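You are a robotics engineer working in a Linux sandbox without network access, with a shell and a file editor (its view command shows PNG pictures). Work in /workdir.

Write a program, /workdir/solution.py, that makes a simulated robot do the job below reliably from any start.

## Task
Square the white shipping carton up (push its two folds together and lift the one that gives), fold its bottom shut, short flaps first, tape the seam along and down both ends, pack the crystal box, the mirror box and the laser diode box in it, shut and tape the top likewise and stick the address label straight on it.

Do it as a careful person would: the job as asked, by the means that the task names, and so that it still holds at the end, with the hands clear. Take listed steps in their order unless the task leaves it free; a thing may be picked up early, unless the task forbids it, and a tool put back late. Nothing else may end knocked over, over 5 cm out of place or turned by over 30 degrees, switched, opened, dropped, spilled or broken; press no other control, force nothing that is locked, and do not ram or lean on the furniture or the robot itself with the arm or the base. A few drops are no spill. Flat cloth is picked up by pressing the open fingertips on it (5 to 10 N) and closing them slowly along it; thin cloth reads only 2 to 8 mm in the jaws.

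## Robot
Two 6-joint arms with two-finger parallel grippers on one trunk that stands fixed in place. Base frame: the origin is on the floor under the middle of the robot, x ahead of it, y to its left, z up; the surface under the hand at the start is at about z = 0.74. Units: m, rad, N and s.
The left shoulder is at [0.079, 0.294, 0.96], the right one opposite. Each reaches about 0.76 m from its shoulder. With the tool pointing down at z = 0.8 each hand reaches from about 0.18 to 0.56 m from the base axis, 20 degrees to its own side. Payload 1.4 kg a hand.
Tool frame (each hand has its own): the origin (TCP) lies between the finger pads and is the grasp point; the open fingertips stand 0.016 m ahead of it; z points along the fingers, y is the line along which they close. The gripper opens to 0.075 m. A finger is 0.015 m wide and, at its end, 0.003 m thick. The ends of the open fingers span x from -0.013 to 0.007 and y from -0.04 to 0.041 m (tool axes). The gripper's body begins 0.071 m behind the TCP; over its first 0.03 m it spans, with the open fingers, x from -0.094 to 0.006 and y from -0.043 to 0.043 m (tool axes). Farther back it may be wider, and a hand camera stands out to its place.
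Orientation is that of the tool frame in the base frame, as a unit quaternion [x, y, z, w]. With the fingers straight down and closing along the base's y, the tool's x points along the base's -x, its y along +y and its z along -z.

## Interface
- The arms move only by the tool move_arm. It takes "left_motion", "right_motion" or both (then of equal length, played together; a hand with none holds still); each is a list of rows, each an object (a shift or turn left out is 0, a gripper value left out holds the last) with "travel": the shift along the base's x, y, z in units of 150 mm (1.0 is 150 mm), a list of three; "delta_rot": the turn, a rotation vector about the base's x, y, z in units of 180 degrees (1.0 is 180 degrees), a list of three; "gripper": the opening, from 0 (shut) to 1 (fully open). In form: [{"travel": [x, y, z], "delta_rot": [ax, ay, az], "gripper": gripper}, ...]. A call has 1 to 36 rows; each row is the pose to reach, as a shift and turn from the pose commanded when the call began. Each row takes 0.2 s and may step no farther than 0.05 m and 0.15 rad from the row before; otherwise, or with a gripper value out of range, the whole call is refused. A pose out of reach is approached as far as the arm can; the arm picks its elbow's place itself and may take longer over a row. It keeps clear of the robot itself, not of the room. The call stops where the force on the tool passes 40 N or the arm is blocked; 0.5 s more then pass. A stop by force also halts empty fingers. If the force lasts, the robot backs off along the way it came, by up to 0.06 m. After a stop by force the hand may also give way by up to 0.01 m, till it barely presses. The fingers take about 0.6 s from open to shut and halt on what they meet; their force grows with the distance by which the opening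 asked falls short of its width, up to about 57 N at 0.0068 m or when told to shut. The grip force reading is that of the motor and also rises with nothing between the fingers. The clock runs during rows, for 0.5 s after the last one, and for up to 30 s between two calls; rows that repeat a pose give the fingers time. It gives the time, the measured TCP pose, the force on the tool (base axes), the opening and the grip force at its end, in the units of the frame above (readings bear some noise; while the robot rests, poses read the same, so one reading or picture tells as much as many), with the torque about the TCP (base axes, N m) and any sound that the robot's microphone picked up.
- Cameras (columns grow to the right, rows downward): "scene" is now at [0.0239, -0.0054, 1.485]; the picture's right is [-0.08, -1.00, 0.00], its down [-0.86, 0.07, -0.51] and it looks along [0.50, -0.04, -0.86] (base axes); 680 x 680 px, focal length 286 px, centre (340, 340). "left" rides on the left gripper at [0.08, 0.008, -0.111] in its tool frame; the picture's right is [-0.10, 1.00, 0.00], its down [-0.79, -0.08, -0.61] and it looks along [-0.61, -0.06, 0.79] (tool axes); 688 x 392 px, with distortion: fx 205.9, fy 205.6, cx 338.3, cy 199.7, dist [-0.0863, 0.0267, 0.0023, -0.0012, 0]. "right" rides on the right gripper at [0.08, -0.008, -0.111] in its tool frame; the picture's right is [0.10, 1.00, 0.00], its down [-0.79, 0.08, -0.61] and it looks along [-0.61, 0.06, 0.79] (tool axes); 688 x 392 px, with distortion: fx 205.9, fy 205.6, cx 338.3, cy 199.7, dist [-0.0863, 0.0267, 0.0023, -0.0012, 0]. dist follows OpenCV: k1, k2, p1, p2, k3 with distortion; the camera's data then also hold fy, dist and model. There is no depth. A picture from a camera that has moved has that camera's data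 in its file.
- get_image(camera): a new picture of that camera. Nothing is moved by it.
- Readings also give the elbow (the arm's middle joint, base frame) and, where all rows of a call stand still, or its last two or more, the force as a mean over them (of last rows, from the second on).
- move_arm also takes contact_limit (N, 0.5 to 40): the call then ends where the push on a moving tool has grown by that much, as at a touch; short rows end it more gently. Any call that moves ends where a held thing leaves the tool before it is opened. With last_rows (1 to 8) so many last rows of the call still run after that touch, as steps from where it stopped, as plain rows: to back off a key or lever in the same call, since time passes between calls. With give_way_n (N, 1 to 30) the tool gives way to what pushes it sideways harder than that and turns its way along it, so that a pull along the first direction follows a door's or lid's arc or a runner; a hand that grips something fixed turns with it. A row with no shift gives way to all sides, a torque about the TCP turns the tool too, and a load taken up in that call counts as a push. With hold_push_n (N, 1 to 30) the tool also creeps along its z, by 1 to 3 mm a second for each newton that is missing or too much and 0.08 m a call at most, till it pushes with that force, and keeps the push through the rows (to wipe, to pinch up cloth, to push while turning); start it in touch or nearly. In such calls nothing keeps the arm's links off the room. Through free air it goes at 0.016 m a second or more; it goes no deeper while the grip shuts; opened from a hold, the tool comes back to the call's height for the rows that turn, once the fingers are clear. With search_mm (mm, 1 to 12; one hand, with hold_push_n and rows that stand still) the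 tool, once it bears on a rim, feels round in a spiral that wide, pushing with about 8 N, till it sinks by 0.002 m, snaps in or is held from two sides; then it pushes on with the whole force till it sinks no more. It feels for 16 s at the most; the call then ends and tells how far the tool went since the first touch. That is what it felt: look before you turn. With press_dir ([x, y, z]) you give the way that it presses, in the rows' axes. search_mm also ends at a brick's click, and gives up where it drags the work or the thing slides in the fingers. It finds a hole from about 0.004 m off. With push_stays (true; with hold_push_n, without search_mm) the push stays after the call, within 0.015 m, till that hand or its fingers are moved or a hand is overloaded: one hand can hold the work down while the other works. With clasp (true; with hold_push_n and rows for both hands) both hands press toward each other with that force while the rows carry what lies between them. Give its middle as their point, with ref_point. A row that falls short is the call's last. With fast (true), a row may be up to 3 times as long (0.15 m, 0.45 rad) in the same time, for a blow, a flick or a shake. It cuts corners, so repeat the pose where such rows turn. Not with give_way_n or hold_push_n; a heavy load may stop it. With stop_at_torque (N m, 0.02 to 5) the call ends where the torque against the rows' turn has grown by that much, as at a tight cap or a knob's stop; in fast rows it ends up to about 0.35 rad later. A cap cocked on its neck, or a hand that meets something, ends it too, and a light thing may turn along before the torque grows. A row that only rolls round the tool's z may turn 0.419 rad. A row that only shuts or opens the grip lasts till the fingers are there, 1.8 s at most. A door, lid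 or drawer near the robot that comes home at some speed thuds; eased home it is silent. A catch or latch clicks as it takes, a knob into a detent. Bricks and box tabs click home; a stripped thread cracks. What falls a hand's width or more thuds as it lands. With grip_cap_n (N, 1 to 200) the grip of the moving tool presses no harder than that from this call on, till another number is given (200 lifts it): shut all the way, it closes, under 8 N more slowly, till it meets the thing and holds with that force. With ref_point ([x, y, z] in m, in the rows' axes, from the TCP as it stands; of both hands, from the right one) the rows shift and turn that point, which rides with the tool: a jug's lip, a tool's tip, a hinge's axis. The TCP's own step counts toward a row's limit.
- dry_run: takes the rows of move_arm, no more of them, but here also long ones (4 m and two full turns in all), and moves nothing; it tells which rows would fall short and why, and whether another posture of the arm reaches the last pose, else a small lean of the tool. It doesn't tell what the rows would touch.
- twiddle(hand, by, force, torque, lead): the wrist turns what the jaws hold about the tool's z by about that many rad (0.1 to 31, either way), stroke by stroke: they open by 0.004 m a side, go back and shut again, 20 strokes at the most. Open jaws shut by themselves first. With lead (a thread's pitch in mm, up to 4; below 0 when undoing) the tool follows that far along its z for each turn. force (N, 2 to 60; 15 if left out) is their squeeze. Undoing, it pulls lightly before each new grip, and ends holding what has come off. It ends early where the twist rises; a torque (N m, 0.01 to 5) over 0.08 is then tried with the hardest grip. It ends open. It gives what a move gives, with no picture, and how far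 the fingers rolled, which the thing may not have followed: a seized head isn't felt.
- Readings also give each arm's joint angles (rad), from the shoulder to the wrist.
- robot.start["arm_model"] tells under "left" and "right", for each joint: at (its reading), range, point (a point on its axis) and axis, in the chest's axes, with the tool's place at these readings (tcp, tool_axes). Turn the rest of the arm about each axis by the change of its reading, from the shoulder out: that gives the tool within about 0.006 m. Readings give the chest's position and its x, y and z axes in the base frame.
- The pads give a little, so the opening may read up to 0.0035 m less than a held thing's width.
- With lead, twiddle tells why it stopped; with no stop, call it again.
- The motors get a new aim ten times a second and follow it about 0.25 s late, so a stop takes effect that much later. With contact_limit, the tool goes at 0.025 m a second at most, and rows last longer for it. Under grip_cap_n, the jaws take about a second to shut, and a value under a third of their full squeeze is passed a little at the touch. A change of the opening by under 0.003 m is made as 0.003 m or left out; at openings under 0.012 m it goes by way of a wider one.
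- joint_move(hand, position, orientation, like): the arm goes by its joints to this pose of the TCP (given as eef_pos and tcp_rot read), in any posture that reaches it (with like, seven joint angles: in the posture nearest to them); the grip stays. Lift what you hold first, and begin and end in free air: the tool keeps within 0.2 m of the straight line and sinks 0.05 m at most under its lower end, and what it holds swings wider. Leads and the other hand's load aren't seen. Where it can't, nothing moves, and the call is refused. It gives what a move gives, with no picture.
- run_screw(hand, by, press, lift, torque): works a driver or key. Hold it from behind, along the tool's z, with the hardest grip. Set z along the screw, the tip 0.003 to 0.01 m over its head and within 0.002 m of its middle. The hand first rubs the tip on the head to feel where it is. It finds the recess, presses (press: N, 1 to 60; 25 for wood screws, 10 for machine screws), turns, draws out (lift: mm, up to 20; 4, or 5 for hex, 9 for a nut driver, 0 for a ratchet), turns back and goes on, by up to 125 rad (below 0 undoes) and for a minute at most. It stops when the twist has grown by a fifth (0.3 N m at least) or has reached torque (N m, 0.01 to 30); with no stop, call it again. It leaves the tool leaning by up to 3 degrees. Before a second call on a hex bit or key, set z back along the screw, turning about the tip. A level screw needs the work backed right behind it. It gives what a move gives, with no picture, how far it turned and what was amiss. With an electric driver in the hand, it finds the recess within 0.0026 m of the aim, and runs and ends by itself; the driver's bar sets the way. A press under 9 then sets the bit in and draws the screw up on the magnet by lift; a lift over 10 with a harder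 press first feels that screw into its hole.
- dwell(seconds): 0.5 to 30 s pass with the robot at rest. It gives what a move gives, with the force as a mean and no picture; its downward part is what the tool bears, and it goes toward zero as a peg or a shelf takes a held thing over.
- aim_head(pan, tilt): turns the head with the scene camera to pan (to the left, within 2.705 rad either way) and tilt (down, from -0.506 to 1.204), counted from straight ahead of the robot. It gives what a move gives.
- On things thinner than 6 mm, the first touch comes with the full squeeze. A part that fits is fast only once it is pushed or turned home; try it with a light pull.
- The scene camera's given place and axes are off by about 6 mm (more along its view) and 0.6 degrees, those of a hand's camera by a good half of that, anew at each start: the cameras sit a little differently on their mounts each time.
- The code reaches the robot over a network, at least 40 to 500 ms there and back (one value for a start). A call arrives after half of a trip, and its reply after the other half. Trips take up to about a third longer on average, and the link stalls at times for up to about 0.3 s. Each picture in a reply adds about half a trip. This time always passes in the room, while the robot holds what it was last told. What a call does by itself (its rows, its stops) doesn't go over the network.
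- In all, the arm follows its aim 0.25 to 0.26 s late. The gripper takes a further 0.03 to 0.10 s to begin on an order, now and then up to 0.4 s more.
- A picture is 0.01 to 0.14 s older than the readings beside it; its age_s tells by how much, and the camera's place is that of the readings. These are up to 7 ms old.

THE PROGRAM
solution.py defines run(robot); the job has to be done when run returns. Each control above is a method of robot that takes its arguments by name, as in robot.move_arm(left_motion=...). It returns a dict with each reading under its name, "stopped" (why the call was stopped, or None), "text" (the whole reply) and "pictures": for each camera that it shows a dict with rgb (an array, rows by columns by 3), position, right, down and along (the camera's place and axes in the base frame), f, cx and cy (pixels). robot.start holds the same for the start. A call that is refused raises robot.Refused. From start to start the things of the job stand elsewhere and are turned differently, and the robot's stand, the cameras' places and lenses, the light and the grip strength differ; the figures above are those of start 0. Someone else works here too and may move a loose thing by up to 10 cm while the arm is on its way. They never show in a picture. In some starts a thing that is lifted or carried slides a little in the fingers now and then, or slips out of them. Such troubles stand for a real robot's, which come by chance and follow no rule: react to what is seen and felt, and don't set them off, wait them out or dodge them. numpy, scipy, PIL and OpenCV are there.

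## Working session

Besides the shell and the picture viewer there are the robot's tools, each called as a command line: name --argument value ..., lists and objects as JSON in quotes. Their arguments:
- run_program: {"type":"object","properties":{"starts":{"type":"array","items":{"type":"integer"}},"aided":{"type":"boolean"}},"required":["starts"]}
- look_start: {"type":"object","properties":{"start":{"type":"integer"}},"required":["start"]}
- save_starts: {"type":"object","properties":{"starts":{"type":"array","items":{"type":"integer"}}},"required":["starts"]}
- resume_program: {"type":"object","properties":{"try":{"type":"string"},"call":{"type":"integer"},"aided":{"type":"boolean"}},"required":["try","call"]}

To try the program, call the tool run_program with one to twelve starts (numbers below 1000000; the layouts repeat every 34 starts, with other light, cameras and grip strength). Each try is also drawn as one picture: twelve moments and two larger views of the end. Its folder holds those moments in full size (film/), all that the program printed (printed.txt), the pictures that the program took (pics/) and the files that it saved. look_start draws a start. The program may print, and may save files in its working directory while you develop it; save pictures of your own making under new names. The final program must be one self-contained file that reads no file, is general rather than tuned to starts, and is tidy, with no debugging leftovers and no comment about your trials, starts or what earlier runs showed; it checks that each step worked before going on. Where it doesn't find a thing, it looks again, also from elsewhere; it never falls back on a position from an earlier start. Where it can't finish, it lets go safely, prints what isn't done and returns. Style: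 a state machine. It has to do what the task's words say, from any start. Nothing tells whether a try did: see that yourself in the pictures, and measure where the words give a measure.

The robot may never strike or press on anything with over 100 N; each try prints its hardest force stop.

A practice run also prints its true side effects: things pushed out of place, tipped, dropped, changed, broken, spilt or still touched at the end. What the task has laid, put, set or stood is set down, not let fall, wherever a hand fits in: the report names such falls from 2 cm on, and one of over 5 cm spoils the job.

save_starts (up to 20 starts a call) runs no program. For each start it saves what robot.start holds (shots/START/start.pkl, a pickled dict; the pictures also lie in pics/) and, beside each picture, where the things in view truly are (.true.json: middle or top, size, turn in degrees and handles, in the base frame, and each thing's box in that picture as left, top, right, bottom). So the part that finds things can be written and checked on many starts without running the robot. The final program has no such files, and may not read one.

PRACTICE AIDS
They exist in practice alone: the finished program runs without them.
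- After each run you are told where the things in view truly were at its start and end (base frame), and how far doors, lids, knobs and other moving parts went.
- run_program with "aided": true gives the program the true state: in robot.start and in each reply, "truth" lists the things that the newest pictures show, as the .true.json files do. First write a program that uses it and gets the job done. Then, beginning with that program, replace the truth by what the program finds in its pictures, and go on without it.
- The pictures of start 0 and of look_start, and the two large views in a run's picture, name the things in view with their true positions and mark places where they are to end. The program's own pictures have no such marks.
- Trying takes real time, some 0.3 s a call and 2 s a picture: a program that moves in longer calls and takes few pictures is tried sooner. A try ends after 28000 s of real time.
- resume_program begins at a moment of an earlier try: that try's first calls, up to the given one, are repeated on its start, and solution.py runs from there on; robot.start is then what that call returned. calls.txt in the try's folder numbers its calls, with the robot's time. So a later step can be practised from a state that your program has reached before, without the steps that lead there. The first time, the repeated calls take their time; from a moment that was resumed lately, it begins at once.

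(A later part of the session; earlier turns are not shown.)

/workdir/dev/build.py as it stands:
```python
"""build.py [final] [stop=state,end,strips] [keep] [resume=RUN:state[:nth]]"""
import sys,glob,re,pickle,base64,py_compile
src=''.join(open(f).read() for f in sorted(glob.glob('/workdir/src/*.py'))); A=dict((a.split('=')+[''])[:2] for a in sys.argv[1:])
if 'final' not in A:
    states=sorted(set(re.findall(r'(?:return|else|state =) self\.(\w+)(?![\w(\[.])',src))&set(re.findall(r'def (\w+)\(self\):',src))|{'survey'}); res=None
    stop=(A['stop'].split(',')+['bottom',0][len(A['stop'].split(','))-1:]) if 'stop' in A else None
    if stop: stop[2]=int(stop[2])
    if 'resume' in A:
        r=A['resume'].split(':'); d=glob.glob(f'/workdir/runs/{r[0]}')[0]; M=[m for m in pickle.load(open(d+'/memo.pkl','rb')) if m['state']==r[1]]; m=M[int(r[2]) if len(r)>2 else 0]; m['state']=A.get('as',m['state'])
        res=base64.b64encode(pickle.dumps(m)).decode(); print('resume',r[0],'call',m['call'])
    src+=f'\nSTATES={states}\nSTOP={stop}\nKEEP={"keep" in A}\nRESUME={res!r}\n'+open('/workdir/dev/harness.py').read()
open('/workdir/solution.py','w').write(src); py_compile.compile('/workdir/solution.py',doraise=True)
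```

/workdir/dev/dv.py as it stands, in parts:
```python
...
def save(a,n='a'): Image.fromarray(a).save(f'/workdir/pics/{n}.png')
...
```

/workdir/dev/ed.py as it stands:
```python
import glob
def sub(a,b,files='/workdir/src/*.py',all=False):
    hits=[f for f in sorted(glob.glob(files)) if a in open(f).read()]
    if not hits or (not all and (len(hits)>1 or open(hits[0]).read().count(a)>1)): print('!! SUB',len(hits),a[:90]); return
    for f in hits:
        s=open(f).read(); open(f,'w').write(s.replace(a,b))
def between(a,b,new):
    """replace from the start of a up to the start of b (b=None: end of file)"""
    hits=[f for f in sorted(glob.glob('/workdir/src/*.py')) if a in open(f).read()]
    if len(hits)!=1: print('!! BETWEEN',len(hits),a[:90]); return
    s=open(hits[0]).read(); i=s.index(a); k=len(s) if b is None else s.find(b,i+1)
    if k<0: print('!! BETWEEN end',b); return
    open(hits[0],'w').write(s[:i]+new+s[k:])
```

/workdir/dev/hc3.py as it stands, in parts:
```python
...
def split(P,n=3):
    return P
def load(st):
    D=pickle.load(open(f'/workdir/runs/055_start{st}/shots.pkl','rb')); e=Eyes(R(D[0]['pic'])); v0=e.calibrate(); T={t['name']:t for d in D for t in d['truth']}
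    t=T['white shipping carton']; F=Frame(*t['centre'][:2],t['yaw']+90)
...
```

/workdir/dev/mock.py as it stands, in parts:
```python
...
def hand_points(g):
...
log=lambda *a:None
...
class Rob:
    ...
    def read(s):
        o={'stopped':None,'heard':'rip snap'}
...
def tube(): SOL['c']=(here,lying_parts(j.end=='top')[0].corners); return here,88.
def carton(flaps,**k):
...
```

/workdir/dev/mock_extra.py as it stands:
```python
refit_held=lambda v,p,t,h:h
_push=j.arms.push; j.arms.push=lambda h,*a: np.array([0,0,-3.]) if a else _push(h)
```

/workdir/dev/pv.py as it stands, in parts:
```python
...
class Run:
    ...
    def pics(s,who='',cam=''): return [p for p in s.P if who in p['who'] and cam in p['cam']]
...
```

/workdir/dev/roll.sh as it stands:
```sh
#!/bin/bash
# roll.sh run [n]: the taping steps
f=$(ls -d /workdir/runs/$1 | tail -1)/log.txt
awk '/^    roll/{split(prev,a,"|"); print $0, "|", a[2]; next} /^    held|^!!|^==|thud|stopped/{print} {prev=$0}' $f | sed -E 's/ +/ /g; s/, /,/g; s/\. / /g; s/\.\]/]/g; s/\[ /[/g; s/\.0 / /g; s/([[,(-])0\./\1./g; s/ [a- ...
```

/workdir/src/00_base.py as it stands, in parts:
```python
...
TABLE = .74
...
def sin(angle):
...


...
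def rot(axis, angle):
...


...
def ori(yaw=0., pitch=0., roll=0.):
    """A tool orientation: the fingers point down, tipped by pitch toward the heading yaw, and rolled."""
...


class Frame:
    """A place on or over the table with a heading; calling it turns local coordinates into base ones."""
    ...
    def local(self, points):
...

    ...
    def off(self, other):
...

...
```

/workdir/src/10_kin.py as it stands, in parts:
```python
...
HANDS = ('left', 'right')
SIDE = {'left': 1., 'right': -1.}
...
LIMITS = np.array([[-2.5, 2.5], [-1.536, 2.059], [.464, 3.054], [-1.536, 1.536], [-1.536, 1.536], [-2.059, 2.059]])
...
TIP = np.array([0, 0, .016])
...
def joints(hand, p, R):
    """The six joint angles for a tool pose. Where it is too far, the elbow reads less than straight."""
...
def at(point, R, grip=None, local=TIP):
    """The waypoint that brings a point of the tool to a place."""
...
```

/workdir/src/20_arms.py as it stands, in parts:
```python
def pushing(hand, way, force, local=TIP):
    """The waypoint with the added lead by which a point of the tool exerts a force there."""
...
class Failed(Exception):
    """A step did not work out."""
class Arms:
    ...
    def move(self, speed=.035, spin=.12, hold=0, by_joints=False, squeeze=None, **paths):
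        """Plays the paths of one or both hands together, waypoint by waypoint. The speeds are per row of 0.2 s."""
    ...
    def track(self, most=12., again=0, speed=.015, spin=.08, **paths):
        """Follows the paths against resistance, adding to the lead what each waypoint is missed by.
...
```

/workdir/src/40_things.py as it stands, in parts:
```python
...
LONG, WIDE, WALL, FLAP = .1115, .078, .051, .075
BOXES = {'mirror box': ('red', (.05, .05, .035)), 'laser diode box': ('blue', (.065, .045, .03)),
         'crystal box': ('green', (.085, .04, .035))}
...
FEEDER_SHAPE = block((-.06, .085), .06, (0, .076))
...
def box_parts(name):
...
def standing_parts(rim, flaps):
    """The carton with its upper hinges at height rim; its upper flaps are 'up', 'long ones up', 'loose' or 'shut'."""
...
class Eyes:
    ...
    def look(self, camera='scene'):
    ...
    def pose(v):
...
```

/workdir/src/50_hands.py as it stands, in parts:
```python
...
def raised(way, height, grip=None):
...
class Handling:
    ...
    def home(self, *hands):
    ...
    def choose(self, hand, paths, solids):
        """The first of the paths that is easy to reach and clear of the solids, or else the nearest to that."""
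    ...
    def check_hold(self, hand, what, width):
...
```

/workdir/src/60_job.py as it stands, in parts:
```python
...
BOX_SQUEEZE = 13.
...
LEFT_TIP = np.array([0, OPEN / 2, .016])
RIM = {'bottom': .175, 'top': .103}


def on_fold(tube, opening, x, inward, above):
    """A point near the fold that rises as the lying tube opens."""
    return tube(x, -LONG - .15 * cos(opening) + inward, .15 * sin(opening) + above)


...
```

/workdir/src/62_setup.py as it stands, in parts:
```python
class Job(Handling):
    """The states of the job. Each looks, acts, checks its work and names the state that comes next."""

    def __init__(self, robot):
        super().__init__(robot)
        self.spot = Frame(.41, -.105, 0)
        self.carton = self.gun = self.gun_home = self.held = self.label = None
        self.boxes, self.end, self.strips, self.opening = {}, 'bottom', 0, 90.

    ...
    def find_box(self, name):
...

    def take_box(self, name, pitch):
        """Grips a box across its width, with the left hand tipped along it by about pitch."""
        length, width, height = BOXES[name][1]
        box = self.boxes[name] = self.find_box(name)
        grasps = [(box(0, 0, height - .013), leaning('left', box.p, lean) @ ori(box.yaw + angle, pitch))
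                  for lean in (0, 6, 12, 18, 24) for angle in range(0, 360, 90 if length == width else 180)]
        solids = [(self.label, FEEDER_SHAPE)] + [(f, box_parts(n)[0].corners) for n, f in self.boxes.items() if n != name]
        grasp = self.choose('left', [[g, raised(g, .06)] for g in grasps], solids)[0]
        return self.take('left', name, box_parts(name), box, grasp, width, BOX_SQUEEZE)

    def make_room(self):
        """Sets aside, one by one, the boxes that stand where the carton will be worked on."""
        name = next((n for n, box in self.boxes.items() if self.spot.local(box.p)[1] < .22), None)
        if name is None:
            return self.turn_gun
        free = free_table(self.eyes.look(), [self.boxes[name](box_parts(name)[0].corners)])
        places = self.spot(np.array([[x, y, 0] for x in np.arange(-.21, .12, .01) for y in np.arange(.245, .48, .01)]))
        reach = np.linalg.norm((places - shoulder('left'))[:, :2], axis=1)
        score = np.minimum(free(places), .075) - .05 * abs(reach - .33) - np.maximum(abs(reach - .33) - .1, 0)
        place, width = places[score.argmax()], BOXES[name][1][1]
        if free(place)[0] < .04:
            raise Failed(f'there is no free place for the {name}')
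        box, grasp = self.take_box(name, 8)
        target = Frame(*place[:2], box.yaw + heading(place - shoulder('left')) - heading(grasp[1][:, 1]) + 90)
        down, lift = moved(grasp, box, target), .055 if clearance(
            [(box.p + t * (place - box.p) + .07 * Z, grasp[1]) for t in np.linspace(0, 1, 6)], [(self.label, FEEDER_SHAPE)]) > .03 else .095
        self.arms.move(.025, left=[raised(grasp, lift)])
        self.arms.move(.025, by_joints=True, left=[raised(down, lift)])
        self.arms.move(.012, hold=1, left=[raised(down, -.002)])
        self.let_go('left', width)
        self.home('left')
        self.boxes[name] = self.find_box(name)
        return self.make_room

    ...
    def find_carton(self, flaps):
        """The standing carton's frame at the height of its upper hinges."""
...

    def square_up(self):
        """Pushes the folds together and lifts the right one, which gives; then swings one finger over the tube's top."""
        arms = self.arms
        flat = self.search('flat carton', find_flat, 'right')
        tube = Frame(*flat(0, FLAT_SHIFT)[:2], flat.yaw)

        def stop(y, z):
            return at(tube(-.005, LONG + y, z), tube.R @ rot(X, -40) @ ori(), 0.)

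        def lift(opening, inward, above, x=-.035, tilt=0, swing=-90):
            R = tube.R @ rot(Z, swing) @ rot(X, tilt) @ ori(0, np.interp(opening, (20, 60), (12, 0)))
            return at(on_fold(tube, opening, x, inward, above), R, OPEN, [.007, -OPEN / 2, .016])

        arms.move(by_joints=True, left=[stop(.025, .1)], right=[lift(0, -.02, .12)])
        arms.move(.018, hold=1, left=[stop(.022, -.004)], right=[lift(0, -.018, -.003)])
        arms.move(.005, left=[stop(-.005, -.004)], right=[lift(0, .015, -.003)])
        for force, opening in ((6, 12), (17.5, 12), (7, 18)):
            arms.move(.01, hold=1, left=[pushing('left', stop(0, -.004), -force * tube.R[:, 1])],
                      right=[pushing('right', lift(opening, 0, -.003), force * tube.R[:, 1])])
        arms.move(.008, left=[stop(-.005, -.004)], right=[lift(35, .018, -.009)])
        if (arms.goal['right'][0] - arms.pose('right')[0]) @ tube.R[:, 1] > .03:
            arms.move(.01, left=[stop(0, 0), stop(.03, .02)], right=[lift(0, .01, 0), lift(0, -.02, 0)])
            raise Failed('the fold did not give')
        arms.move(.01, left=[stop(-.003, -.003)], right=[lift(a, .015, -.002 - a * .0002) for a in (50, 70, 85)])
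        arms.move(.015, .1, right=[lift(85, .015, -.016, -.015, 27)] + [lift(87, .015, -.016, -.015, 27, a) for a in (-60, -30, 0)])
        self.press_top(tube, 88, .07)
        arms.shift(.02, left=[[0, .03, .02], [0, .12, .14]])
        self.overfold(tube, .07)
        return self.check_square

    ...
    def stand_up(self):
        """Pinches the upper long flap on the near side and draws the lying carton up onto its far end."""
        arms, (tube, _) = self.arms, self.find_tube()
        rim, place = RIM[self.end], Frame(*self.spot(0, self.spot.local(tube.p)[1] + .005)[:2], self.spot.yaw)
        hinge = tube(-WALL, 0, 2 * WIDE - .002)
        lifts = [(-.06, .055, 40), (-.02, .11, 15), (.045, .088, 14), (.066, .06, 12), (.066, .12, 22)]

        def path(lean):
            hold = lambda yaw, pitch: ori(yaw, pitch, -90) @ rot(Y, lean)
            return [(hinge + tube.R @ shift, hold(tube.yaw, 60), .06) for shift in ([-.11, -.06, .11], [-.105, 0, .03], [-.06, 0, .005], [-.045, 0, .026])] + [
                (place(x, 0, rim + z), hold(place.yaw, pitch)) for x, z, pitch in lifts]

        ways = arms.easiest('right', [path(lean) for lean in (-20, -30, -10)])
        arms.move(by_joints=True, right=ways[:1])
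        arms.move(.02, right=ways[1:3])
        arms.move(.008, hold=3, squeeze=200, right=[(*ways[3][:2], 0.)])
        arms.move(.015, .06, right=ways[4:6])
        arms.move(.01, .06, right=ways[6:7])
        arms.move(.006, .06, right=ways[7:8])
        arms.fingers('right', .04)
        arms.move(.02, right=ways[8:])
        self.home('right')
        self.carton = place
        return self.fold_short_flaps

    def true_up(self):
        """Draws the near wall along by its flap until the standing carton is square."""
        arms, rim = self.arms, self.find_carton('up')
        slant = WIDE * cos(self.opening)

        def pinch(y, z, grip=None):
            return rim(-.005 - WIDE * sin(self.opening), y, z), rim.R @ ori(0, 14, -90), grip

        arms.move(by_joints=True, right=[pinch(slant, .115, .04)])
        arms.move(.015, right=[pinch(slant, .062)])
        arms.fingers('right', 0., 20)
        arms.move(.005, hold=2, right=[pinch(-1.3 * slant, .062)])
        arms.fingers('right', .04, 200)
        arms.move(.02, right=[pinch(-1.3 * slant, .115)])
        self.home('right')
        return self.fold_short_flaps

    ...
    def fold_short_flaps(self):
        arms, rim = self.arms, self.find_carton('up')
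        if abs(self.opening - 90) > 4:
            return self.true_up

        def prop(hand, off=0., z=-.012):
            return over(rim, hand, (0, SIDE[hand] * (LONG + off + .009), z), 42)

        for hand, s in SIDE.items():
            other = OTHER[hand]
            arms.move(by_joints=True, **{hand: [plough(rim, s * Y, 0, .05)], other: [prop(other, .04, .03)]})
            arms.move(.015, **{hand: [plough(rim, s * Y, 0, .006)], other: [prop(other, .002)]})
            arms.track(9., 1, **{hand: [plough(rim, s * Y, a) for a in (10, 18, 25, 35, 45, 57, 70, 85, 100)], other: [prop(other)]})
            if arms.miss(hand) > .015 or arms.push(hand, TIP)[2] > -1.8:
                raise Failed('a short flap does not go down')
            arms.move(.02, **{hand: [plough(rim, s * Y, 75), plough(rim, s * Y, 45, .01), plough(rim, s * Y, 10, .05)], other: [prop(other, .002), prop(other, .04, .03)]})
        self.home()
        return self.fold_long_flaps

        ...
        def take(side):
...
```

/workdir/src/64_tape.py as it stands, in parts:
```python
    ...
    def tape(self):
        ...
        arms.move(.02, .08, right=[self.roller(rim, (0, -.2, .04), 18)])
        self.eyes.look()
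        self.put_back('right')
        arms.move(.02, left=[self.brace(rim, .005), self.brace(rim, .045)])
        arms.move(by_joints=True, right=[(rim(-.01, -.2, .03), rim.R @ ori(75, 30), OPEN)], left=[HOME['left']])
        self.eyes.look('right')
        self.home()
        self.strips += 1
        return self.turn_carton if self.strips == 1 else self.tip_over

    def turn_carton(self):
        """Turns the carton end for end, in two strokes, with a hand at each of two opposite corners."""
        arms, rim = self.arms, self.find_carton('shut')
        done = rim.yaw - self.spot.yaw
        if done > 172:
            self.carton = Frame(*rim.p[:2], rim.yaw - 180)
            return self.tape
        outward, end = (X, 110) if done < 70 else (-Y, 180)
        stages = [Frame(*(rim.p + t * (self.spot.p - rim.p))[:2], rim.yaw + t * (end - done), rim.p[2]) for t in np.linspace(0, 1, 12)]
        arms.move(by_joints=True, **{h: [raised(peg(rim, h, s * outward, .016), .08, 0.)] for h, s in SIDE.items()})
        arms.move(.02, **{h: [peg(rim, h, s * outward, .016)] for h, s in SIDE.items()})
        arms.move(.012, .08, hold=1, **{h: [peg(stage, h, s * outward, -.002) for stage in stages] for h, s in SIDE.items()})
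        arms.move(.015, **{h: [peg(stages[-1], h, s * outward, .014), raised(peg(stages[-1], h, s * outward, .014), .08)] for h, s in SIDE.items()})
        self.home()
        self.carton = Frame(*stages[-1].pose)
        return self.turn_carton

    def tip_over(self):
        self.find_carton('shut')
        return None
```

```bash
cd /workdir; dev/roll.sh '083*' 62
```

```text
== tape bottom call 167 t 333 | 
 held (([-6.,3.,23]),([-2.3,2.3,.2]))
[0 16 28] 0 [5 5 5] -12 [-5 -5 -5] | C[.336,-.087,.866] y-88
[0 16 28] 0 [0 1 -3] -12 [-5 -5 -2] | C[.336,-.087,.866] y-88
[0 16 28] 1.5 [-10 -9 0] 1 [1 -0 -2] | C[.336,-.087,.866] y-88
[0 16 16] 2 [1 -1 0] 2 [1 0 -2] | C[.336,-.087,.866] y-88
[0 16 15] 3.5 [-0 -1 0] 3 [1 1 -2] rip | C[.336,-.087,.866] y-88
[0 16 14] 5.5 [-1 -1 0] 4 [1 2 -2] | C[.336,-.087,.866] y-88
[0 0 13] 5.5 [-0 7 0] 4 [2 -2 -2] rip | C[.336,-.087,.866] y-88
[0 -17 12] 5.5 [0 2 0] 5 [1 -3 -2] rip | C[.336,-.087,.866] y-88
[0 -34 12] 5.5 [-1 1 0] 5 [2 -4 -2] rip | C[.336,-.087,.866] y-88
[0 -51 12] 5.5 [-0 1 0] 5 [2 -5 -2] rip | C[.336,-.087,.866] y-88
[0 -68 11] 5.5 [1 1 0] 5 [2 -6 -2] rip | C[.336,-.087,.866] y-88
[0 -85 11] 5.5 [0 1 0] 6 [1 -6 -2] rip | C[.336,-.087,.866] y-88
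[0 -99 11] 5.5 [0 -0 0] 5 [1 -6 -2] rip | C[.336,-.087,.866] y-88
 held (([-6.,3.,22]),([-2.4,1.4,.9]))
[0 -136 -12] 0 [6 1 3] -12 [-6 -1 -3] | C[.337,-.087,.866] y-88
[0 -136 -12] 0 [0 2 0] -12 [-7 -3 -4] | C[.337,-.087,.866] y-88
[0 -136 -12] 1.5 [-6 0 0] -2 [-3 -3 -4] | C[.337,-.087,.866] y-88
[0 -126 -12] 2 [-0 0 -1] -0 [-3 -3 -3] | C[.337,-.087,.866] y-88
[0 -124 -12] 3.5 [-1 0 1] 3 [-3 -3 -4] rip | C[.337,-.087,.866] y-88
[0 -121 -12] 5.5 [-0 0 3] 9 [-2 -3 -6] | C[.337,-.086,.866] y-88 t90 rz0.867 w90
[0 -115 -26] 5.5 [5 0 9] 13 [-6 -3 -11] rip | C[.337,-.086,.866] y-88
[0 -111 -40] 5.5 [5 0 6] 15 [-9 -3 -15] rip | C[.337,-.086,.866] y-88
[0 -109 -54] 5.5 [2 0 2] 16 [-10 -3 -16] | C[.337,-.086,.866] y-88
[0 -108 -62] 5.5 [1 0 1] 17 [-11 -3 -17] | C[.337,-.086,.866] y-88
== turn_carton bottom call 225 t 450 | C[.337,-.085,.866] y-88
== turn_carton bottom call 231 t 471 | C[.434,-.176,.866] y19
== turn_carton bottom call 237 t 488 | C[.491,-.108,.866] y87
== tape bottom call 238 t 488 | C[.491,-.108,.866] y87
 held (([-1.,3.,22]),([-1.8,.8,.5]))
[0 16 28] 0 [3 6 3] -12 [-3 -6 -3] | C[.491,-.108,.866] y87
[0 16 28] 0 [2 3 3] -12 [-5 -9 -5] | C[.491,-.108,.866] y87
[0 16 28] 1.5 [-10 -13 0] 6 [1 -1 -5] | C[.491,-.108,.866] y87
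[0 16 10] 2 [5 -1 0] 7 [-1 -0 -5] | C[.491,-.108,.866] y87
[0 16 9] 3.5 [3 -1 0] 9 [-3 0 -5] rip | C[.491,-.108,.866] y87
[0 16 8] 5.5 [0 -1 0] 10 [-3 1 -5] | C[.491,-.108,.866] y87
[0 0 7] 5.5 [-2 5 0] 10 [-2 -2 -5] | C[.491,-.108,.866] y87
[0 -17 7] 5.5 [-2 4 0] 10 [-1 -4 -5] rip | C[.491,-.108,.866] y87
[0 -34 6] 5.5 [-1 3 0] 10 [-1 -6 -5] rip | C[.491,-.108,.866] y87
[0 -51 6] 5.5 [-0 1 0] 10 [-0 -7 -5] rip | C[.491,-.108,.866] y87
[0 -68 6] 5.5 [-1 1 0] 11 [0 -7 -5] rip | C[.491,-.108,.866] y87
[0 -85 6] 5.5 [1 1 0] 11 [-0 -7 -5] rip | C[.491,-.108,.866] y87
[0 -99 5] 5.5 [1 2 0] 11 [-1 -8 -5] rip | C[.491,-.108,.866] y87
 held (([-6.,3.,22]),([-2.2,1.1,.8]))
[0 -136 -12] 0 [5 0 5] -12 [-5 -0 -5] | C[.491,-.108,.866] y87
[0 -136 -12] 0 [0 1 -1] -12 [-5 -1 -4] | C[.491,-.108,.866] y87
[0 -136 -12] 1.5 [-1 0 1] -2 [-4 -1 -4] | C[.491,-.109,.866] y87
[0 -126 -12] 2 [2 0 1] -1 [-6 -1 -5] | C[.492,-.109,.866] y87
[0 -125 -12] 3.5 [1 0 3] 5 [-6 -1 -7] rip | C[.492,-.105,.866] y87
[0 -119 -12] 5.5 [1 0 7] 13 [-7 -1 -11] | C[.492,-.105,.866] y87
[0 -111 -26] 5.5 [4 0 5] 18 [-10 -1 -14] rip | C[.492,-.105,.866] y87
[0 -106 -40] 5.5 [3 0 2] 19 [-11 -1 -15] rip | C[.492,-.105,.866] y87
[0 -105 -54] 5.5 [2 0 1] 20 [-12 -1 -16] | C[.492,-.105,.866] y87
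[0 -104 -62] 5.5 [1 0 1] 21 [-13 -1 -17] | C[.492,-.105,.866] y87
== tip_over bottom call 289 t 582 | C[.492,-.105,.866] y87
```

```bash
cd /workdir; grep -n "snap" runs/083_start20/log.txt | cut -c1-120; python3 - <<'EOF'
import pickle
from PIL import Image
P=pickle.load(open('runs/083_start20/pics.pkl','rb'))
for i,p in enumerate(P): print(i,p['cam'],p['who'].split('<')[-1],end='; ')
R=[p for p in P if p['cam']=='right']; S=[p for p in P if p['cam']=='scene']
f=lambda p:Image.fromarray(p['pic']['rgb'])
o=Image.new('RGB',(1200,330))
o.paste(f(R[3]).crop((240,90,440,290)).resize((300,300),Image.LANCZOS),(0,0)); o.paste(f(R[-1]).crop((240,90,440,290)).resize((300,300),Image.LANCZOS),(300,0))
o.paste(f(S[6]).crop((280,270,440,430)).resize((300,300),Image.LANCZOS),(600,0)); o.paste(f(S[-1]).crop((280,270,440,430)).resize((300,300),Image.LANCZOS),(900,0))
o.save('pics/a.png')
EOF
```

```text
70:  215 [425] tape:1303 l e[2,3,-6] a2 F[0,1,-9] g60 m46 r e[1,-1,5] a1 F[-1,0,3] g22 m17 H[87,-15,-6] gf54 snap  | C[0
157:  279 [556] tape:1303 l e[3,4,-6] a2 F[0,0,-9] g60 m40 r e[1,-1,5] a2 F[-1,0,3] g22 m15 H[86,-15,-6] gf54 snap  | C[
0 scene find_carton:1032; 1 scene take_gun:973; 2 right take_gun:976; 3 scene find_carton:1032; 4 scene tape:1294; 5 right tape:1294; 6 scene tape:1301; 7 right tape:1301; 8 scene tape:1305; 9 right tape:1309; 10 scene find_carton:1032; 11 scene find_carton:1032; 12 scene find_carton:1032; 13 scene find_carton:1032; 14 scene take_gun:973; 15 right take_gun:976; 16 scene find_carton:1032; 17 scene tape:1294; 18 right tape:1294; 19 scene tape:1301; 20 right tape:1301; 21 scene tape:1305; 22 right tape:1309; 
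```

View /workdir/pics/a.png

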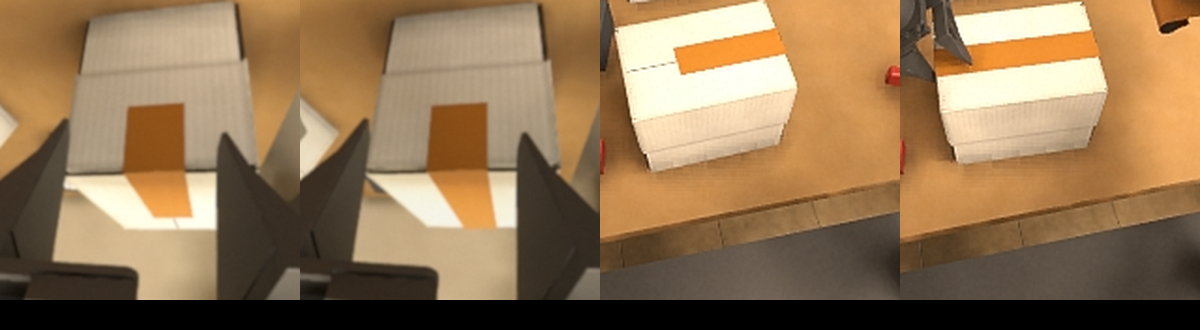

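```bash
cd /workdir; cat dev/flip.py | head -50; echo ------; tail -32 dev/e4.py | cut -c1-220
```

```text
def clasp_R(M, s, th, beta=60, out=1):
    """s=+1 left hand. th: 0 = hand above the axis, 90 = hand on the near side"""
    d = M @ [np.sin(np.radians(th)), 0, -np.cos(np.radians(th))]; inn = -s * M[:, 1]
    cb, sb = np.cos(np.radians(beta)), np.sin(np.radians(beta))
    return frame(cb * d + sb * inn, out * (sb * d - cb * inn))
------
def run(robot):
    b=Bot(robot)
    b.move(left=[(b.cmd['left'][0]+[0,.03,.03],),(b.cmd['left'][0]+[0,.05,.1],)],right=[(b.cmd['right'][0]+[0,0,.03],),(b.cmd['right'][0]+[0,0,.1],)])
    b.look('scene'); tr(b); t=b.truth['carton']; C=np.array(t['centre']); C[2]=.815; M=rot(Z,t['yaw']+90)
    OUT={'left':1,'right':-1}
    def poses(C,a,sq,off=np.array([0,0,.025]),th0=68):
        o={}
        for h,s in SIDE.items():
            R=clasp_R(M,s,th0-a,52,OUT[h]); p=C+M@(rot([0,1,0],a)@off+[0,s*(.112-sq),0])
            o[h]=(p-R[:,2]*.016,R,.05)
        return o
    def play(L,**k): b.move(**{h:[x[h] for x in L] for h in HANDS},**k); tr(b)
    play([poses(C+.06*Z,0,-.04),poses(C,0,-.03)]); b.look('scene')
    play([poses(C,0,.022)],v=.008); b.look('scene')
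    low=lambda a:.075*np.cos(np.radians(a))+.127*np.sin(np.radians(a))
    cen=lambda a,lift:np.array([C[0],C[1],.74+low(a)+lift])
    play([poses(cen(a,.015),a,.022) for a in (0,15,30,45)],v=.015,w=.07); b.look('scene')
    play([poses(cen(a,.015),a,.022) for a in (60,75,90)],v=.015,w=.07); b.look('scene')
    play([poses(cen(90,-.002),90,.022)],v=.006)
    play([poses(cen(90,-.002),90,-.04)],v=.01); b.look('scene')
```

```bash
cd /workdir; python3 tab.py | cut -c1-150; for p in "0 .02" ".02 -.035"; do echo "== $p"; python3 dev/mock.py fold_long_flaps top $p 0 2>&1 | tail -n +2 | sed 's/fold_long_flaps//' | cut -c1-70; done
```

```text
 0 |crystal 0.47 0.18 37 |label f 0.61 0.14 -89 |laser d 0.33 0.14 22 |mirror  0.45 0.09 26 |shippin 0.44 -0.12 -103
 1 |crystal 0.32 0.25 158 |label f 0.61 0.10 -108 |laser d 0.31 0.02 83 |mirror  0.47 0.15 129 |tape gu 0.47 -0.45 19 |shippin 0.48 -0.11 -76
 2 |crystal 0.49 0.11 2 |label f 0.59 -0.12 -139 |laser d 0.35 -0.09 -66 |leaflet 0.45 -0.64 -136 |mirror  0.48 -0.05 -175
 3 |crystal 0.42 0.20 -83 |laser d 0.47 0.29 -76 |mirror  0.51 0.11 -53
 4 |crystal 0.37 0.12 -167 |label f 0.55 0.13 -103 |laser d 0.46 0.25 -8 |mirror  0.28 -0.00 -119
 5 |crystal 0.31 0.12 116 |label f 0.53 0.17 -90 |laser d 0.38 0.33 46 |mirror  0.42 0.13 -150 |shippin 0.41 -0.04 -90
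 6 |crystal 0.38 0.24 105 |label f 0.60 0.16 -103 |laser d 0.31 0.13 -134 |mirror  0.39 0.12 -168 |shippin 0.49 -0.07 -97
 7 |crystal 0.40 0.22 116 |label f 0.63 0.11 -88 |laser d 0.51 0.28 -29 |mirror  0.42 0.33 -42 |tape gu 0.48 -0.47 33 |shippin 0.38 -0.10 -75
 8 |crystal 0.42 0.29 -51 |label f 0.58 0.12 -83 |laser d 0.36 0.19 -13 |mirror  0.34 0.07 -61 |shippin 0.45 -0.09 -88
 9 |crystal 0.35 0.26 -124 |label f 0.47 0.23 -89 |laser d 0.26 0.19 9 |leaflet 0.70 -0.01 -98 |mirror  0.54 0.34 -179 |shippin 0.32 0.01 -84
10 |crystal 0.46 0.28 -68 |label f 0.61 0.18 -65 |laser d 0.36 0.20 -74 |mirror  0.45 0.17 85 |shippin 0.45 -0.04 -84
11 |crystal 0.37 0.24 -42 |label f 0.68 0.13 -120 |laser d 0.40 0.08 -15 |mirror  0.53 0.13 144 |tape gu 0.50 -0.46 24 |shippin 0.45 -0.10 -61
12 |crystal 0.44 0.26 11 |label f 0.60 0.15 -72 |laser d 0.44 0.13 172 |mirror  0.35 0.08 -89 |tape gu 0.47 -0.48 24
13 |crystal 0.40 0.21 -114 |label f 0.62 0.12 -111 |laser d 0.34 0.06 -13 |mirror  0.48 0.13 23
14 |crystal 0.29 0.22 78 |label f 0.56 0.15 -97 |laser d 0.23 0.04 -24 |mirror  0.38 0.07 -153 |tape gu 0.42 -0.45 5 |shippin 0.35 -0.10 -78
15 |crystal 0.38 0.18 -33 |label f 0.44 0.32 -95 |laser d 0.23 0.19 171 |mirror  0.25 0.40 21 |tape gu 0.34 -0.36 -10 |shippin 0.31 -0.03 -68
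16 |crystal 0.36 -0.05 149 |label f 0.62 0.17 -90 |laser d 0.44 0.24 61 |mirror  0.46 0.10 -125
17 |crystal 0.45 0.23 172 |label f 0.65 0.21 -103 |laser d 0.37 0.33 4 |mirror  0.36 0.20 110 |shippin 0.45 0.01 -61
18 |crystal 0.50 0.32 172 |label f 0.53 0.16 -91 |laser d 0.35 0.20 -171 |mirror  0.41 0.10 162 |shippin 0.45 -0.11 16
19 |crystal 0.38 0.08 -38 |label f 0.65 0.10 -90 |laser d 0.48 0.21 -70 |mirror  0.51 0.04 -86 |tape gu 0.54 -0.45 17
20 |crystal 0.32 0.21 171 |label f 0.60 0.12 -105 |laser d 0.46 0.20 42 |mirror  0.37 0.12 -10 |shippin 0.41 -0.11 -88
21 |crystal 0.46 0.38 -109 |label f 0.47 0.21 -92 |laser d 0.24 0.26 -59 |leaflet 0.68 -0.01 -92 |mirror  0.35 0.24 -78 |shippin 0.34 -0.02 -62
22 |crystal 0.34 0.06 5 |label f 0.57 0.24 -89 |laser d 0.40 0.18 -122 |mirror  0.47 0.06 162
23 |crystal 0.35 0.32 160 |label f 0.56 0.26 -91 |laser d 0.28 0.20 -55 |leaflet 0.68 -0.06 -87 |mirror  0.44 0.24 -12 |shippin 0.40 -0.00 -113
24 |crystal 0.34 0.31 72 |label f 0.52 0.17 -76 |laser d 0.23 0.18 152 |mirror  0.39 0.20 -175 |shippin 0.32 0.00 -69
25 |crystal 0.40 0.15 -160 |label f 0.71 0.10 -83 |laser d 0.50 0.27 18 |mirror  0.55 0.17 -31
26 |crystal 0.47 0.25 133 |label f 0.61 0.08 -111 |laser d 0.33 0.06 -135 |mirror  0.31 0.16 -72 |tape gu 0.51 -0.51 -13 |shippin 0.43 -0.15 -80
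27 |crystal 0.45 0.30 -175 |label f 0.61 0.12 -94 |laser d 0.40 0.11 3 |mirror  0.32 0.20 174
28 |crystal 0.42 0.22 -127 |label f 0.70 0.12 -98 |laser d 0.42 0.09 -60 |mirror  0.56 0.13 83
29 |crystal 0.40 0.27 -15 |label f 0.63 0.08 -97 |laser d 0.39 0.07 -96 |mirror  0.52 0.24 -128 |tape gu 0.46 -0.41 -9 |shippin 0.39 -0.16 -10
30 |crystal 0.41 0.22 -165 |label f 0.63 0.09 -103 |laser d 0.43 0.10 -30 |mirror  0.33 0.18 -108 |tape gu 0.45 -0.48 4 |shippin 0.46 -0.09 -83
31 |crystal 0.36 0.35 121 |label f 0.45 0.21 -77 |laser d 0.27 0.23 53 |mirror  0.58 0.30 22 |tape gu 0.39 -0.36 5 |shippin 0.37 -0.02 -74
32 |crystal 0.41 0.09 -82 |label f 0.59 0.13 -126 |laser d 0.32 0.11 7 |mirror  0.45 0.20 65
33 |crystal 0.47 -0.04 -64 |laser d 0.55 0.16 34 |leaflet 0.54 -0.51 -135 |mirror  0.41 0.02 141 |tape gu 0.17 -0.48 -16
address label {(0.076, 0.114, 0.0)}
crystal box {(0.04, 0.085, 0.035)}
label feeder {(0.12, 0.118, 0.075)}
laser diode box {(0.045, 0.065, 0.03)}
mirror box {(0.05, 0.05, 0.035)}
white shipping carton {(0.22, 0.101, 0.004)}
white shipping carton inside {(0.208, 0.138)}
red tape gun {(0.307, 0.125, 0.058)}
leaflet {(0.42, 0.193, 0.265)}
== 0 .02
:1188 l[11,13,13,99,99]pi+ r[13,36,36,99,99] 
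:1190 l[38,-53,-53,91,69] r[14,-53,-53,99,99] hh39
:1192 r[7,-74,-74,99,99]ro+ hh21
:1196 r[9,-62,27,99,99]ro+ 
bend:1145 l[-4,-29,-29,87,19]pi- 
:1200 l[0,-29,-29,94,25]pi- 
:1201 l[-2,-18,22,94,22]pi- 
:1203 l[8,26,43,92,22]pi- 
:1204 l[10,-24,-24,68,13]ya- 
:1205 l[11,-24,-24,68,20]ya- 
:1207 l[7,-11,27,68,41]ya- 
:1208 l[8,-16,-16,78,44]ya- 
home:777 l[10,33,99,99,99]pi+ r[12,36,99,99,99] 
== .02 -.035
:1188 l[11,13,13,99,99]pi+ r[13,36,36,99,99] 
:1190 l[35,-53,-53,91,99] r[28,-53,-53,99,99] hh39
:1192 r[21,-74,-74,99,99] hh21
bend:1145 l[4,-28,-28,83,48]pi- 
:1200 l[8,-28,-28,93,51]pi- 
:1201 l[4,-18,23,93,24]pi- 
:1204 l[19,-24,-24,68,10] 
home:777 l[10,36,99,99,99]pi+ r[12,33,99,99,99] 
```

```bash
cd /workdir; cat > dev/pk.py <<'EOF'
import glob,sys
exec(''.join(open(f).read() for f in sorted(glob.glob('/workdir/src/[0-4]*.py'))))
exec(open('/workdir/dev/mock.py').read().split('def arm_points')[0].split('\n',3)[3])
from scipy.optimize import minimize
C=Frame(float(sys.argv[1]),float(sys.argv[2]),0); N=['crystal box','mirror box','laser diode box']; DEP=.016
def sd(P,lo,hi):
    d=np.maximum(lo-P,P-hi); return np.where(d.max(1)>0,np.linalg.norm(np.maximum(d,0),axis=1),d.max(1))
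def wall(P):
    d=np.minimum(.0745-abs(P[:,0]),.108-abs(P[:,1])); up=P[:,2]-.178
    return np.where(up>0,np.hypot(up,np.where(d>0,d,np.maximum(-d-.004,0))),np.maximum(d,up)).min()
HP={n:hand_points(BOXES[n][1][1]+.01) for n in N}
def ev(v,show=False):
    out=[]; placed=[]
    for n,w in zip(N,v.reshape(3,-1)):
        x,y,o,p,t,x1,y1,p1,t1,x2,y2,p2,t2=w*[.001,.001,.001,1,1,.001,.001,1,1,.001,.001,1,1]; L,W,H=BOXES[n][1]
        Rg=ori(-90,p); tip=np.array([0,o,H-DEP]); bp=(np.array([[a*W/2,b*L/2,c*H] for a in(-1,1) for b in np.linspace(-1,1,5) for c in (0,1)])-tip)@Rg+TIP
        K=np.array([[x,y+o,.008+H-DEP+W/2*sin(abs(t)),p,t],[x1,y1,.1,p1,t1],[x2,y2,.215,p2,t2]]); wl=bl=m=bw=9
        for s in np.r_[np.linspace(0,.4,4),np.linspace(.55,2,9)]:
            k=np.array([np.interp(s,(0,1,2),K[:,i]) for i in range(5)]); R=rot(Y,-k[4])@ori(-90,k[3]); P=k[:3]-R@TIP; hp=P+HP[n]@R.T; b=P+bp@R.T
            wl=min(wl,wall(hp)); bw=min(bw,wall(b)-(.008 if s>1.2 else 0))
            for lo,hi in placed: bl=min(bl,sd(np.r_[hp,b],lo,hi).min())
            q=joints('left',C(P),R); m=min(m,(q-LIMITS[:,0]).min(),(LIMITS[:,1]-q).min())
        placed.append((np.array([x-W/2,y-L/2,0]),np.array([x+W/2,y+L/2,.008+H])))
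        out+=[wl*1e3+5,bw*1e3+3,bl*1e3,np.degrees(m)*1.2+3,(L/2-abs(o))*1e3-6,10+(22-abs(t)),10+(32-abs(p))]
        if show: print(n,np.round(w).astype(int).tolist(),'wall %.0f boxwall %.0f box %.0f margin %.0f'%(wl*1e3,bw*1e3,bl*1e3,np.degrees(m)))
    out=np.array(out); return np.log(np.exp(-np.clip(out,-60,60)/1.5).sum())*1.5
v=np.array([[48,25,-22,5,20,25,3,8,18,10,20,25,15],[-6,-62,10,26,6,0,-25,20,6,0,0,25,15],[-6,10,-15,10,6,0,0,10,6,0,20,25,15]],float).ravel()
r=minimize(ev,v,method='L-BFGS-B',options=dict(eps=.3,maxfun=5000)); print(sys.argv[1:],round(-r.fun,1)); ev(r.x,True)
EOF
(timeout 500 python3 dev/pk.py .39 -.07 & timeout 500 python3 dev/pk.py .41 -.09; wait)
```

```text
['.39', '-.07'] 7.7
crystal box [39, 31, -24, -2, 18, 25, -1, 0, 18, 10, 20, 25, 15] wall 9 boxwall 11 box 9000 margin 21
mirror box [-4, -69, 7, 31, -4, -1, -32, 13, 4, 0, 0, 25, 15] wall 8 boxwall 14 box 16 margin 23
laser diode box [-31, 6, -12, 6, -11, -7, -2, 3, 5, 0, 20, 25, 15] wall 4 boxwall 19 box 11 margin 6
['.41', '-.09'] 5.0
crystal box [44, 25, -23, 2, 18, 25, 2, 3, 18, 10, 20, 25, 15] wall 4 boxwall 5 box 9000 margin 8
mirror box [-5, -64, 9, 25, 2, 0, -27, 16, 6, 0, 0, 25, 15] wall 5 boxwall 19 box 9 margin 13
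laser diode box [-17, 9, -15, 7, 0, -4, -1, 6, 8, 0, 20, 25, 15] wall 2 boxwall 35 box 7 margin 4
```

```bash
cd /workdir; cat > /tmp/e.py <<'EOF'
import sys; sys.path.insert(0,'dev')
from ed import *
sub('''class Job(Handling):''','''def clasp(middle, hand, tilt, slant, roll=0., off=0., force=0.):
    """The open fingertips on an end wall, with the hand slanted toward the robot, as the carton is rolled about its middle."""
    R, s = middle.R @ rot(Y, roll), SIDE[hand]
    way = at(middle.p + R @ [-.02 * (slant > 30), s * (LONG + off), 0], R @ rot(Y, -slant) @ ori(-90 * s, tilt), .05, [-.01, 0, .016])
    return pushing(hand, way, -s * force * R[:, 1])


def in_carton(carton, x, y, z, pitch, slant):
    """The left fingertips in the open carton, with the hand lengthwise in it."""
    return at(carton(x, y, z), carton.R @ rot(Y, -slant) @ ori(-90, pitch))


class Job(Handling):''')
sub("RIM = {'bottom': .175, 'top': .103}","""RIM = {'bottom': .175, 'top': .103}
STANDS = {'bottom': (.005, .015), 'packing': (-.015, .035), 'top': (.02, -.035)}
BOX_DEPTH, FLOOR = .016, .008
# For each box: where along it the fingers take it, and (x, y, pitch, slant) of the fingertips halfway down and on the floor.
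PACKING = {'crystal box': (-.023, (.025, 0, 0, 18), (.04, .007, 0, 18)),
           'mirror box': (.007, (0, -.03, 14, 4), (-.004, -.059, 28, 0)),
           'laser diode box': (-.013, (-.005, -.002, 4, 5), (-.018, -.005, 6, 0))}""")
between("    def take_box(self, name, pitch):","    def make_room(self):",'''    def take_box(self, name, pitch, along=0., solids=()):
        """Grips a box across its width, that far behind its middle, with the left hand tipped along it by about pitch."""
        length, width, height = BOXES[name][1]
        box = self.boxes[name] = self.find_box(name)
        ways = [(box.R @ rot(Z, angle), *lean) for lean in sorted(np.ndindex(5, 5), key=lambda k: np.hypot(k[0] - 2, 1.5 * (k[1] - 2)))
                for angle in range(0, 360, 90 if length == width else 180)]
        grasps = [at(box(0, 0, height - BOX_DEPTH) - along * R[:, 0], R @ rot(X, 9 * (side - 2)) @ ori(0, pitch + 9 * (ahead - 2)))
                  for R, side, ahead in ways]
        solids = [*solids, (self.label, FEEDER_SHAPE)] + [(f, box_parts(n)[0].corners) for n, f in self.boxes.items() if n != name]
        grasp = self.choose('left', [[g, raised(g, .06)] for g in grasps], solids)[0]
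        return self.take('left', name, box_parts(name), box, grasp, width, BOX_SQUEEZE)

''')
sub('''    def square_up(self):''','''    def stand(self, stage):
        return Frame(*self.spot(*STANDS[stage])[:2], self.spot.yaw)

    def carton_at(self, stage, flaps, within=.02):
        """Finds the standing carton, and slides it between both hands to its stand if it is not there."""
        arms, stand = self.arms, self.stand(stage)
        for _ in range(3):
            rim = self.find_carton(flaps)
            if rim.off(stand) < within and abs(rim.yaw - stand.yaw) < within * 300:
                return rim
            start, end = rim.raised(-.022), stand.raised(RIM[self.end] - .022)
            arms.move(by_joints=True, **{h: [clasp(start.raised(.04), h, 47, 12, off=.045)] for h in HANDS})
            arms.move(.015, **{h: [clasp(start, h, 47, 12, off=.006)] for h in HANDS})
            arms.move(.007, .04, hold=2, **{h: [clasp(f, h, 47, 12, force=4.) for f in (start, end)] for h in HANDS})
            arms.move(.015, **{h: [clasp(end, h, 47, 12, off=.008), clasp(end.raised(.04), h, 47, 12, off=.045)] for h in HANDS})
            self.home()
            self.carton = stand
        raise Failed('the carton does not come to its stand')

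    def square_up(self):''')
sub("rim, place = RIM[self.end], Frame(*self.spot(0, self.spot.local(tube.p)[1] + .005)[:2], self.spot.yaw)","rim, place = RIM[self.end], self.stand('bottom' if self.end == 'bottom' else 'packing')")
sub("lifts = [(-.06, .055, 40), (-.02, .11, 15),","lifts = [(-.06, max(.055, .2 - rim), 40), (-.02, .115, 15),")
sub("""        self.carton = place
        return self.fold_short_flaps
""","""        self.carton = place
        return self.fold_short_flaps if self.end == 'bottom' else self.pack
""")
sub("""        arms, rim = self.arms, self.find_carton('up')
        if abs(self.opening - 90) > 4:""","""        arms, rim = self.arms, self.carton_at(self.end, 'up')
        if abs(self.opening - 90) > 4:""")
sub("stages = [Frame(*(rim.p + t * (self.spot.p - rim.p))[:2]","stages = [Frame(*(rim.p + t * (self.stand(self.end).p - rim.p))[:2]")
sub("return self.turn_carton if self.strips == 1 else self.tip_over","return self.turn_carton if self.strips == 1 else self.tip_over if self.end == 'bottom' else self.return_gun")
between("    def tip_over(self):",None,'''    def tip_over(self):
        """Lifts the carton between both hands and lays it on its far wall, with the open end toward the robot."""
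        arms, start = self.arms, self.carton_at('bottom', 'shut', .03).raised(-WALL + .002)
        end = Frame(*self.spot(.005, STANDS['packing'][1] - .015)[:2], self.spot.yaw)

        def carried(roll, height, off=0., force=5.):
            middle = Frame(*(start.pose + roll / 90 * (end.pose - start.pose)), TABLE + height)
            return {h: [clasp(middle, h, 52, 65, roll, off, force)] for h in HANDS}

        def joined(*steps):
            return {h: [step[h][0] for step in steps] for h in HANDS}

        arms.move(by_joints=True, **carried(0, .17, .05, 0))
        arms.move(.015, **carried(0, .126, .006, 0))
        arms.move(.006, hold=1, **carried(0, .126))
        arms.move(.012, .06, **joined(carried(0, .142), carried(30, .168), carried(60, .152), carried(90, .095)))
        arms.move(.005, hold=1, **carried(90, .076))
        arms.move(.012, **joined(carried(90, .078, .01, 0), carried(90, .1, .04, 0), carried(70, .2, .05, 0)))
        self.home()
        self.end, self.strips = 'top', 0
        return self.stand_up

    # ------------------------------------------------------------ packing

    def pack(self):
        """Sets the next box down on the carton's floor."""
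        name = next((n for n in PACKING if n in self.boxes), None)
        if name is None:
            return self.fold_short_flaps
        arms, (along, halfway, (x, y, pitch, slant)), (_, width, height) = self.arms, PACKING[name], BOXES[name][1]
        self.carton_at('packing', 'up', .012)
        _, grasp = self.take_box(name, pitch, along, [(self.carton, standing_parts(RIM['top'], 'up')[0].corners)])
        arms.move(.025, left=[raised(grasp, .06)])
        self.find_carton('up')
        over_it, way_in = in_carton(self.carton, .01, .02, .22, 25, 15), in_carton(self.carton, *halfway[:2], .1, *halfway[2:])
        down = in_carton(self.carton, x, y, FLOOR + height - BOX_DEPTH + width / 2 * sin(slant), pitch, slant)
        arms.move(.03, by_joints=True, left=[in_carton(self.carton, -.04, .19, .215, 25, 15), over_it])
        self.check_hold('left', name, width)
        arms.move(.012, .06, left=[way_in])
        arms.track(4., 0, .008, .05, left=[way_in, raised(down, .035), raised(down, .01)])
        arms.move(.005, hold=1, left=[pushing('left', down, -1.5 * Z)])
        if arms.pose('left')[0][2] - down[0][2] > .014:
            arms.move(.012, .06, left=[raised(down, .035), way_in, over_it])
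            raise Failed(f'the {name} does not go down to the floor')
        self.way_back['left'], arms.carrying = None, False
        arms.move(.005, hold=3, squeeze=200, left=[(*down[:2], width + .01)])
        arms.move(.012, .06, left=[raised(down, .035), way_in, over_it])
        self.eyes.look('left')
        self.home('left')
        del self.boxes[name]
        return self.pack

    def return_gun(self):
        return None
''')
EOF
python3 /tmp/e.py; python3 dev/mock.py tip_over 2>&1 | tail -8; SET="j.boxes={n:Frame(.3+.1*i,.2,30*i) for i,n in enumerate(BOXES)};j.label=Frame(.6,.12,-15);j.find_box=lambda n:j.boxes[n]" python3 dev/mock.py pack,pack,pack top -.015 .035 0 2>&1 | tail -20;  python3 dev/mock.py stand_up,fold_short_flaps top 0 .02 0 2>&1 | tail
```

```text
margin, carton(min,end), table, feeder
tip_over:1382 l[14,50,50,99,38] r[-3,49,49,99,99]ro- 
tip_over:1383 l[10,5,5,93,27]pi- r[1,6,6,93,99]ro- 
tip_over:1384 l[10,0,0,93,27]pi- r[9,0,0,93,99]el+ 
tip_over:1385 l[13,0,20,91,20] r[5,-20,-20,91,99]pi+ 
tip_over:1386 l[31,20,20,72,1] r[6,-20,-20,72,99]pi+ 
tip_over:1387 l[28,30,75,74,3] r[0,-10,50,74,99]pi+ 
home:777 l[10,90,99,99,99]pi+ r[2,65,99,99,99]pi+ 
margin, carton(min,end), table, feeder
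take:799 l[10,69,69,99,81]pi+ 
take:805 l[19,34,34,19,9] 
home:777 l[10,38,99,99,99]pi+ 
home:777 l[10,37,99,99,99]pi+ 
take:805 l[40,92,92,13,51] 
take:806 l[54,92,92,13,64] 
home:777 l[10,38,99,99,99]pi+ 
margin, carton(min,end), table, feeder
carton_at:1067 l[47,6,6,63,11] r[20,5,5,63,99] 
carton_at:1068 l[48,-70,-70,63,3] r[12,0,69,63,99] 
carton_at:1069 l[52,-62,-25,63,23] r[2,77,99,63,99]ro- 
home:777 l[10,-8,99,99,54]pi+ r[8,99,99,99,99]ro- 
fold_short_flaps:1198 l[11,42,42,99,99]pi+ r[10,39,39,99,99]ro- 
fold_short_flaps:1203 l[31,-67,35,99,99] r[10,0,39,88,99]ro- 
home:777 l[10,59,99,99,94]pi+ r[12,54,99,99,99] 
```

```bash
cd /workdir; cat > /tmp/e.py <<'EOF'
import sys; sys.path.insert(0,'dev')
from ed import *
sub("[-.02 * (slant > 30), s * (LONG + off), 0]","[-.035 * (slant > 30), s * (LONG + off), 0]")
sub("arms.move(by_joints=True, **carried(0, .17, .05, 0))","arms.move(by_joints=True, **carried(15, .17, .05, 0))")
sub("carried(90, .1, .04, 0), carried(70, .2, .05, 0)","carried(80, .1, .03, 0), carried(55, .2, .05, 0)")
EOF
python3 /tmp/e.py; python3 dev/mock.py tip_over 2>&1 | tail -8; python3 dev/build.py keep resume=083_start20:tip_over stop=fold_short_flaps,top
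```

```text
margin, carton(min,end), table, feeder
tip_over:1382 l[15,53,53,99,68] r[-7,44,44,99,99]ro- 
tip_over:1383 l[8,6,6,93,30]pi- r[1,5,5,93,99]ro- 
tip_over:1384 l[8,0,0,93,30]pi- r[6,0,0,93,99]el+ 
tip_over:1385 l[11,0,20,99,35]pi- r[2,-20,-20,99,99]pi+ 
tip_over:1386 l[31,20,20,87,16] r[3,-20,-20,87,99]pi+ 
tip_over:1387 l[31,30,76,89,18] r[3,-10,57,89,99]pi+ 
home:777 l[10,87,99,99,99]pi+ r[10,68,99,99,99]ro- 
resume 083_start20 call 289
```

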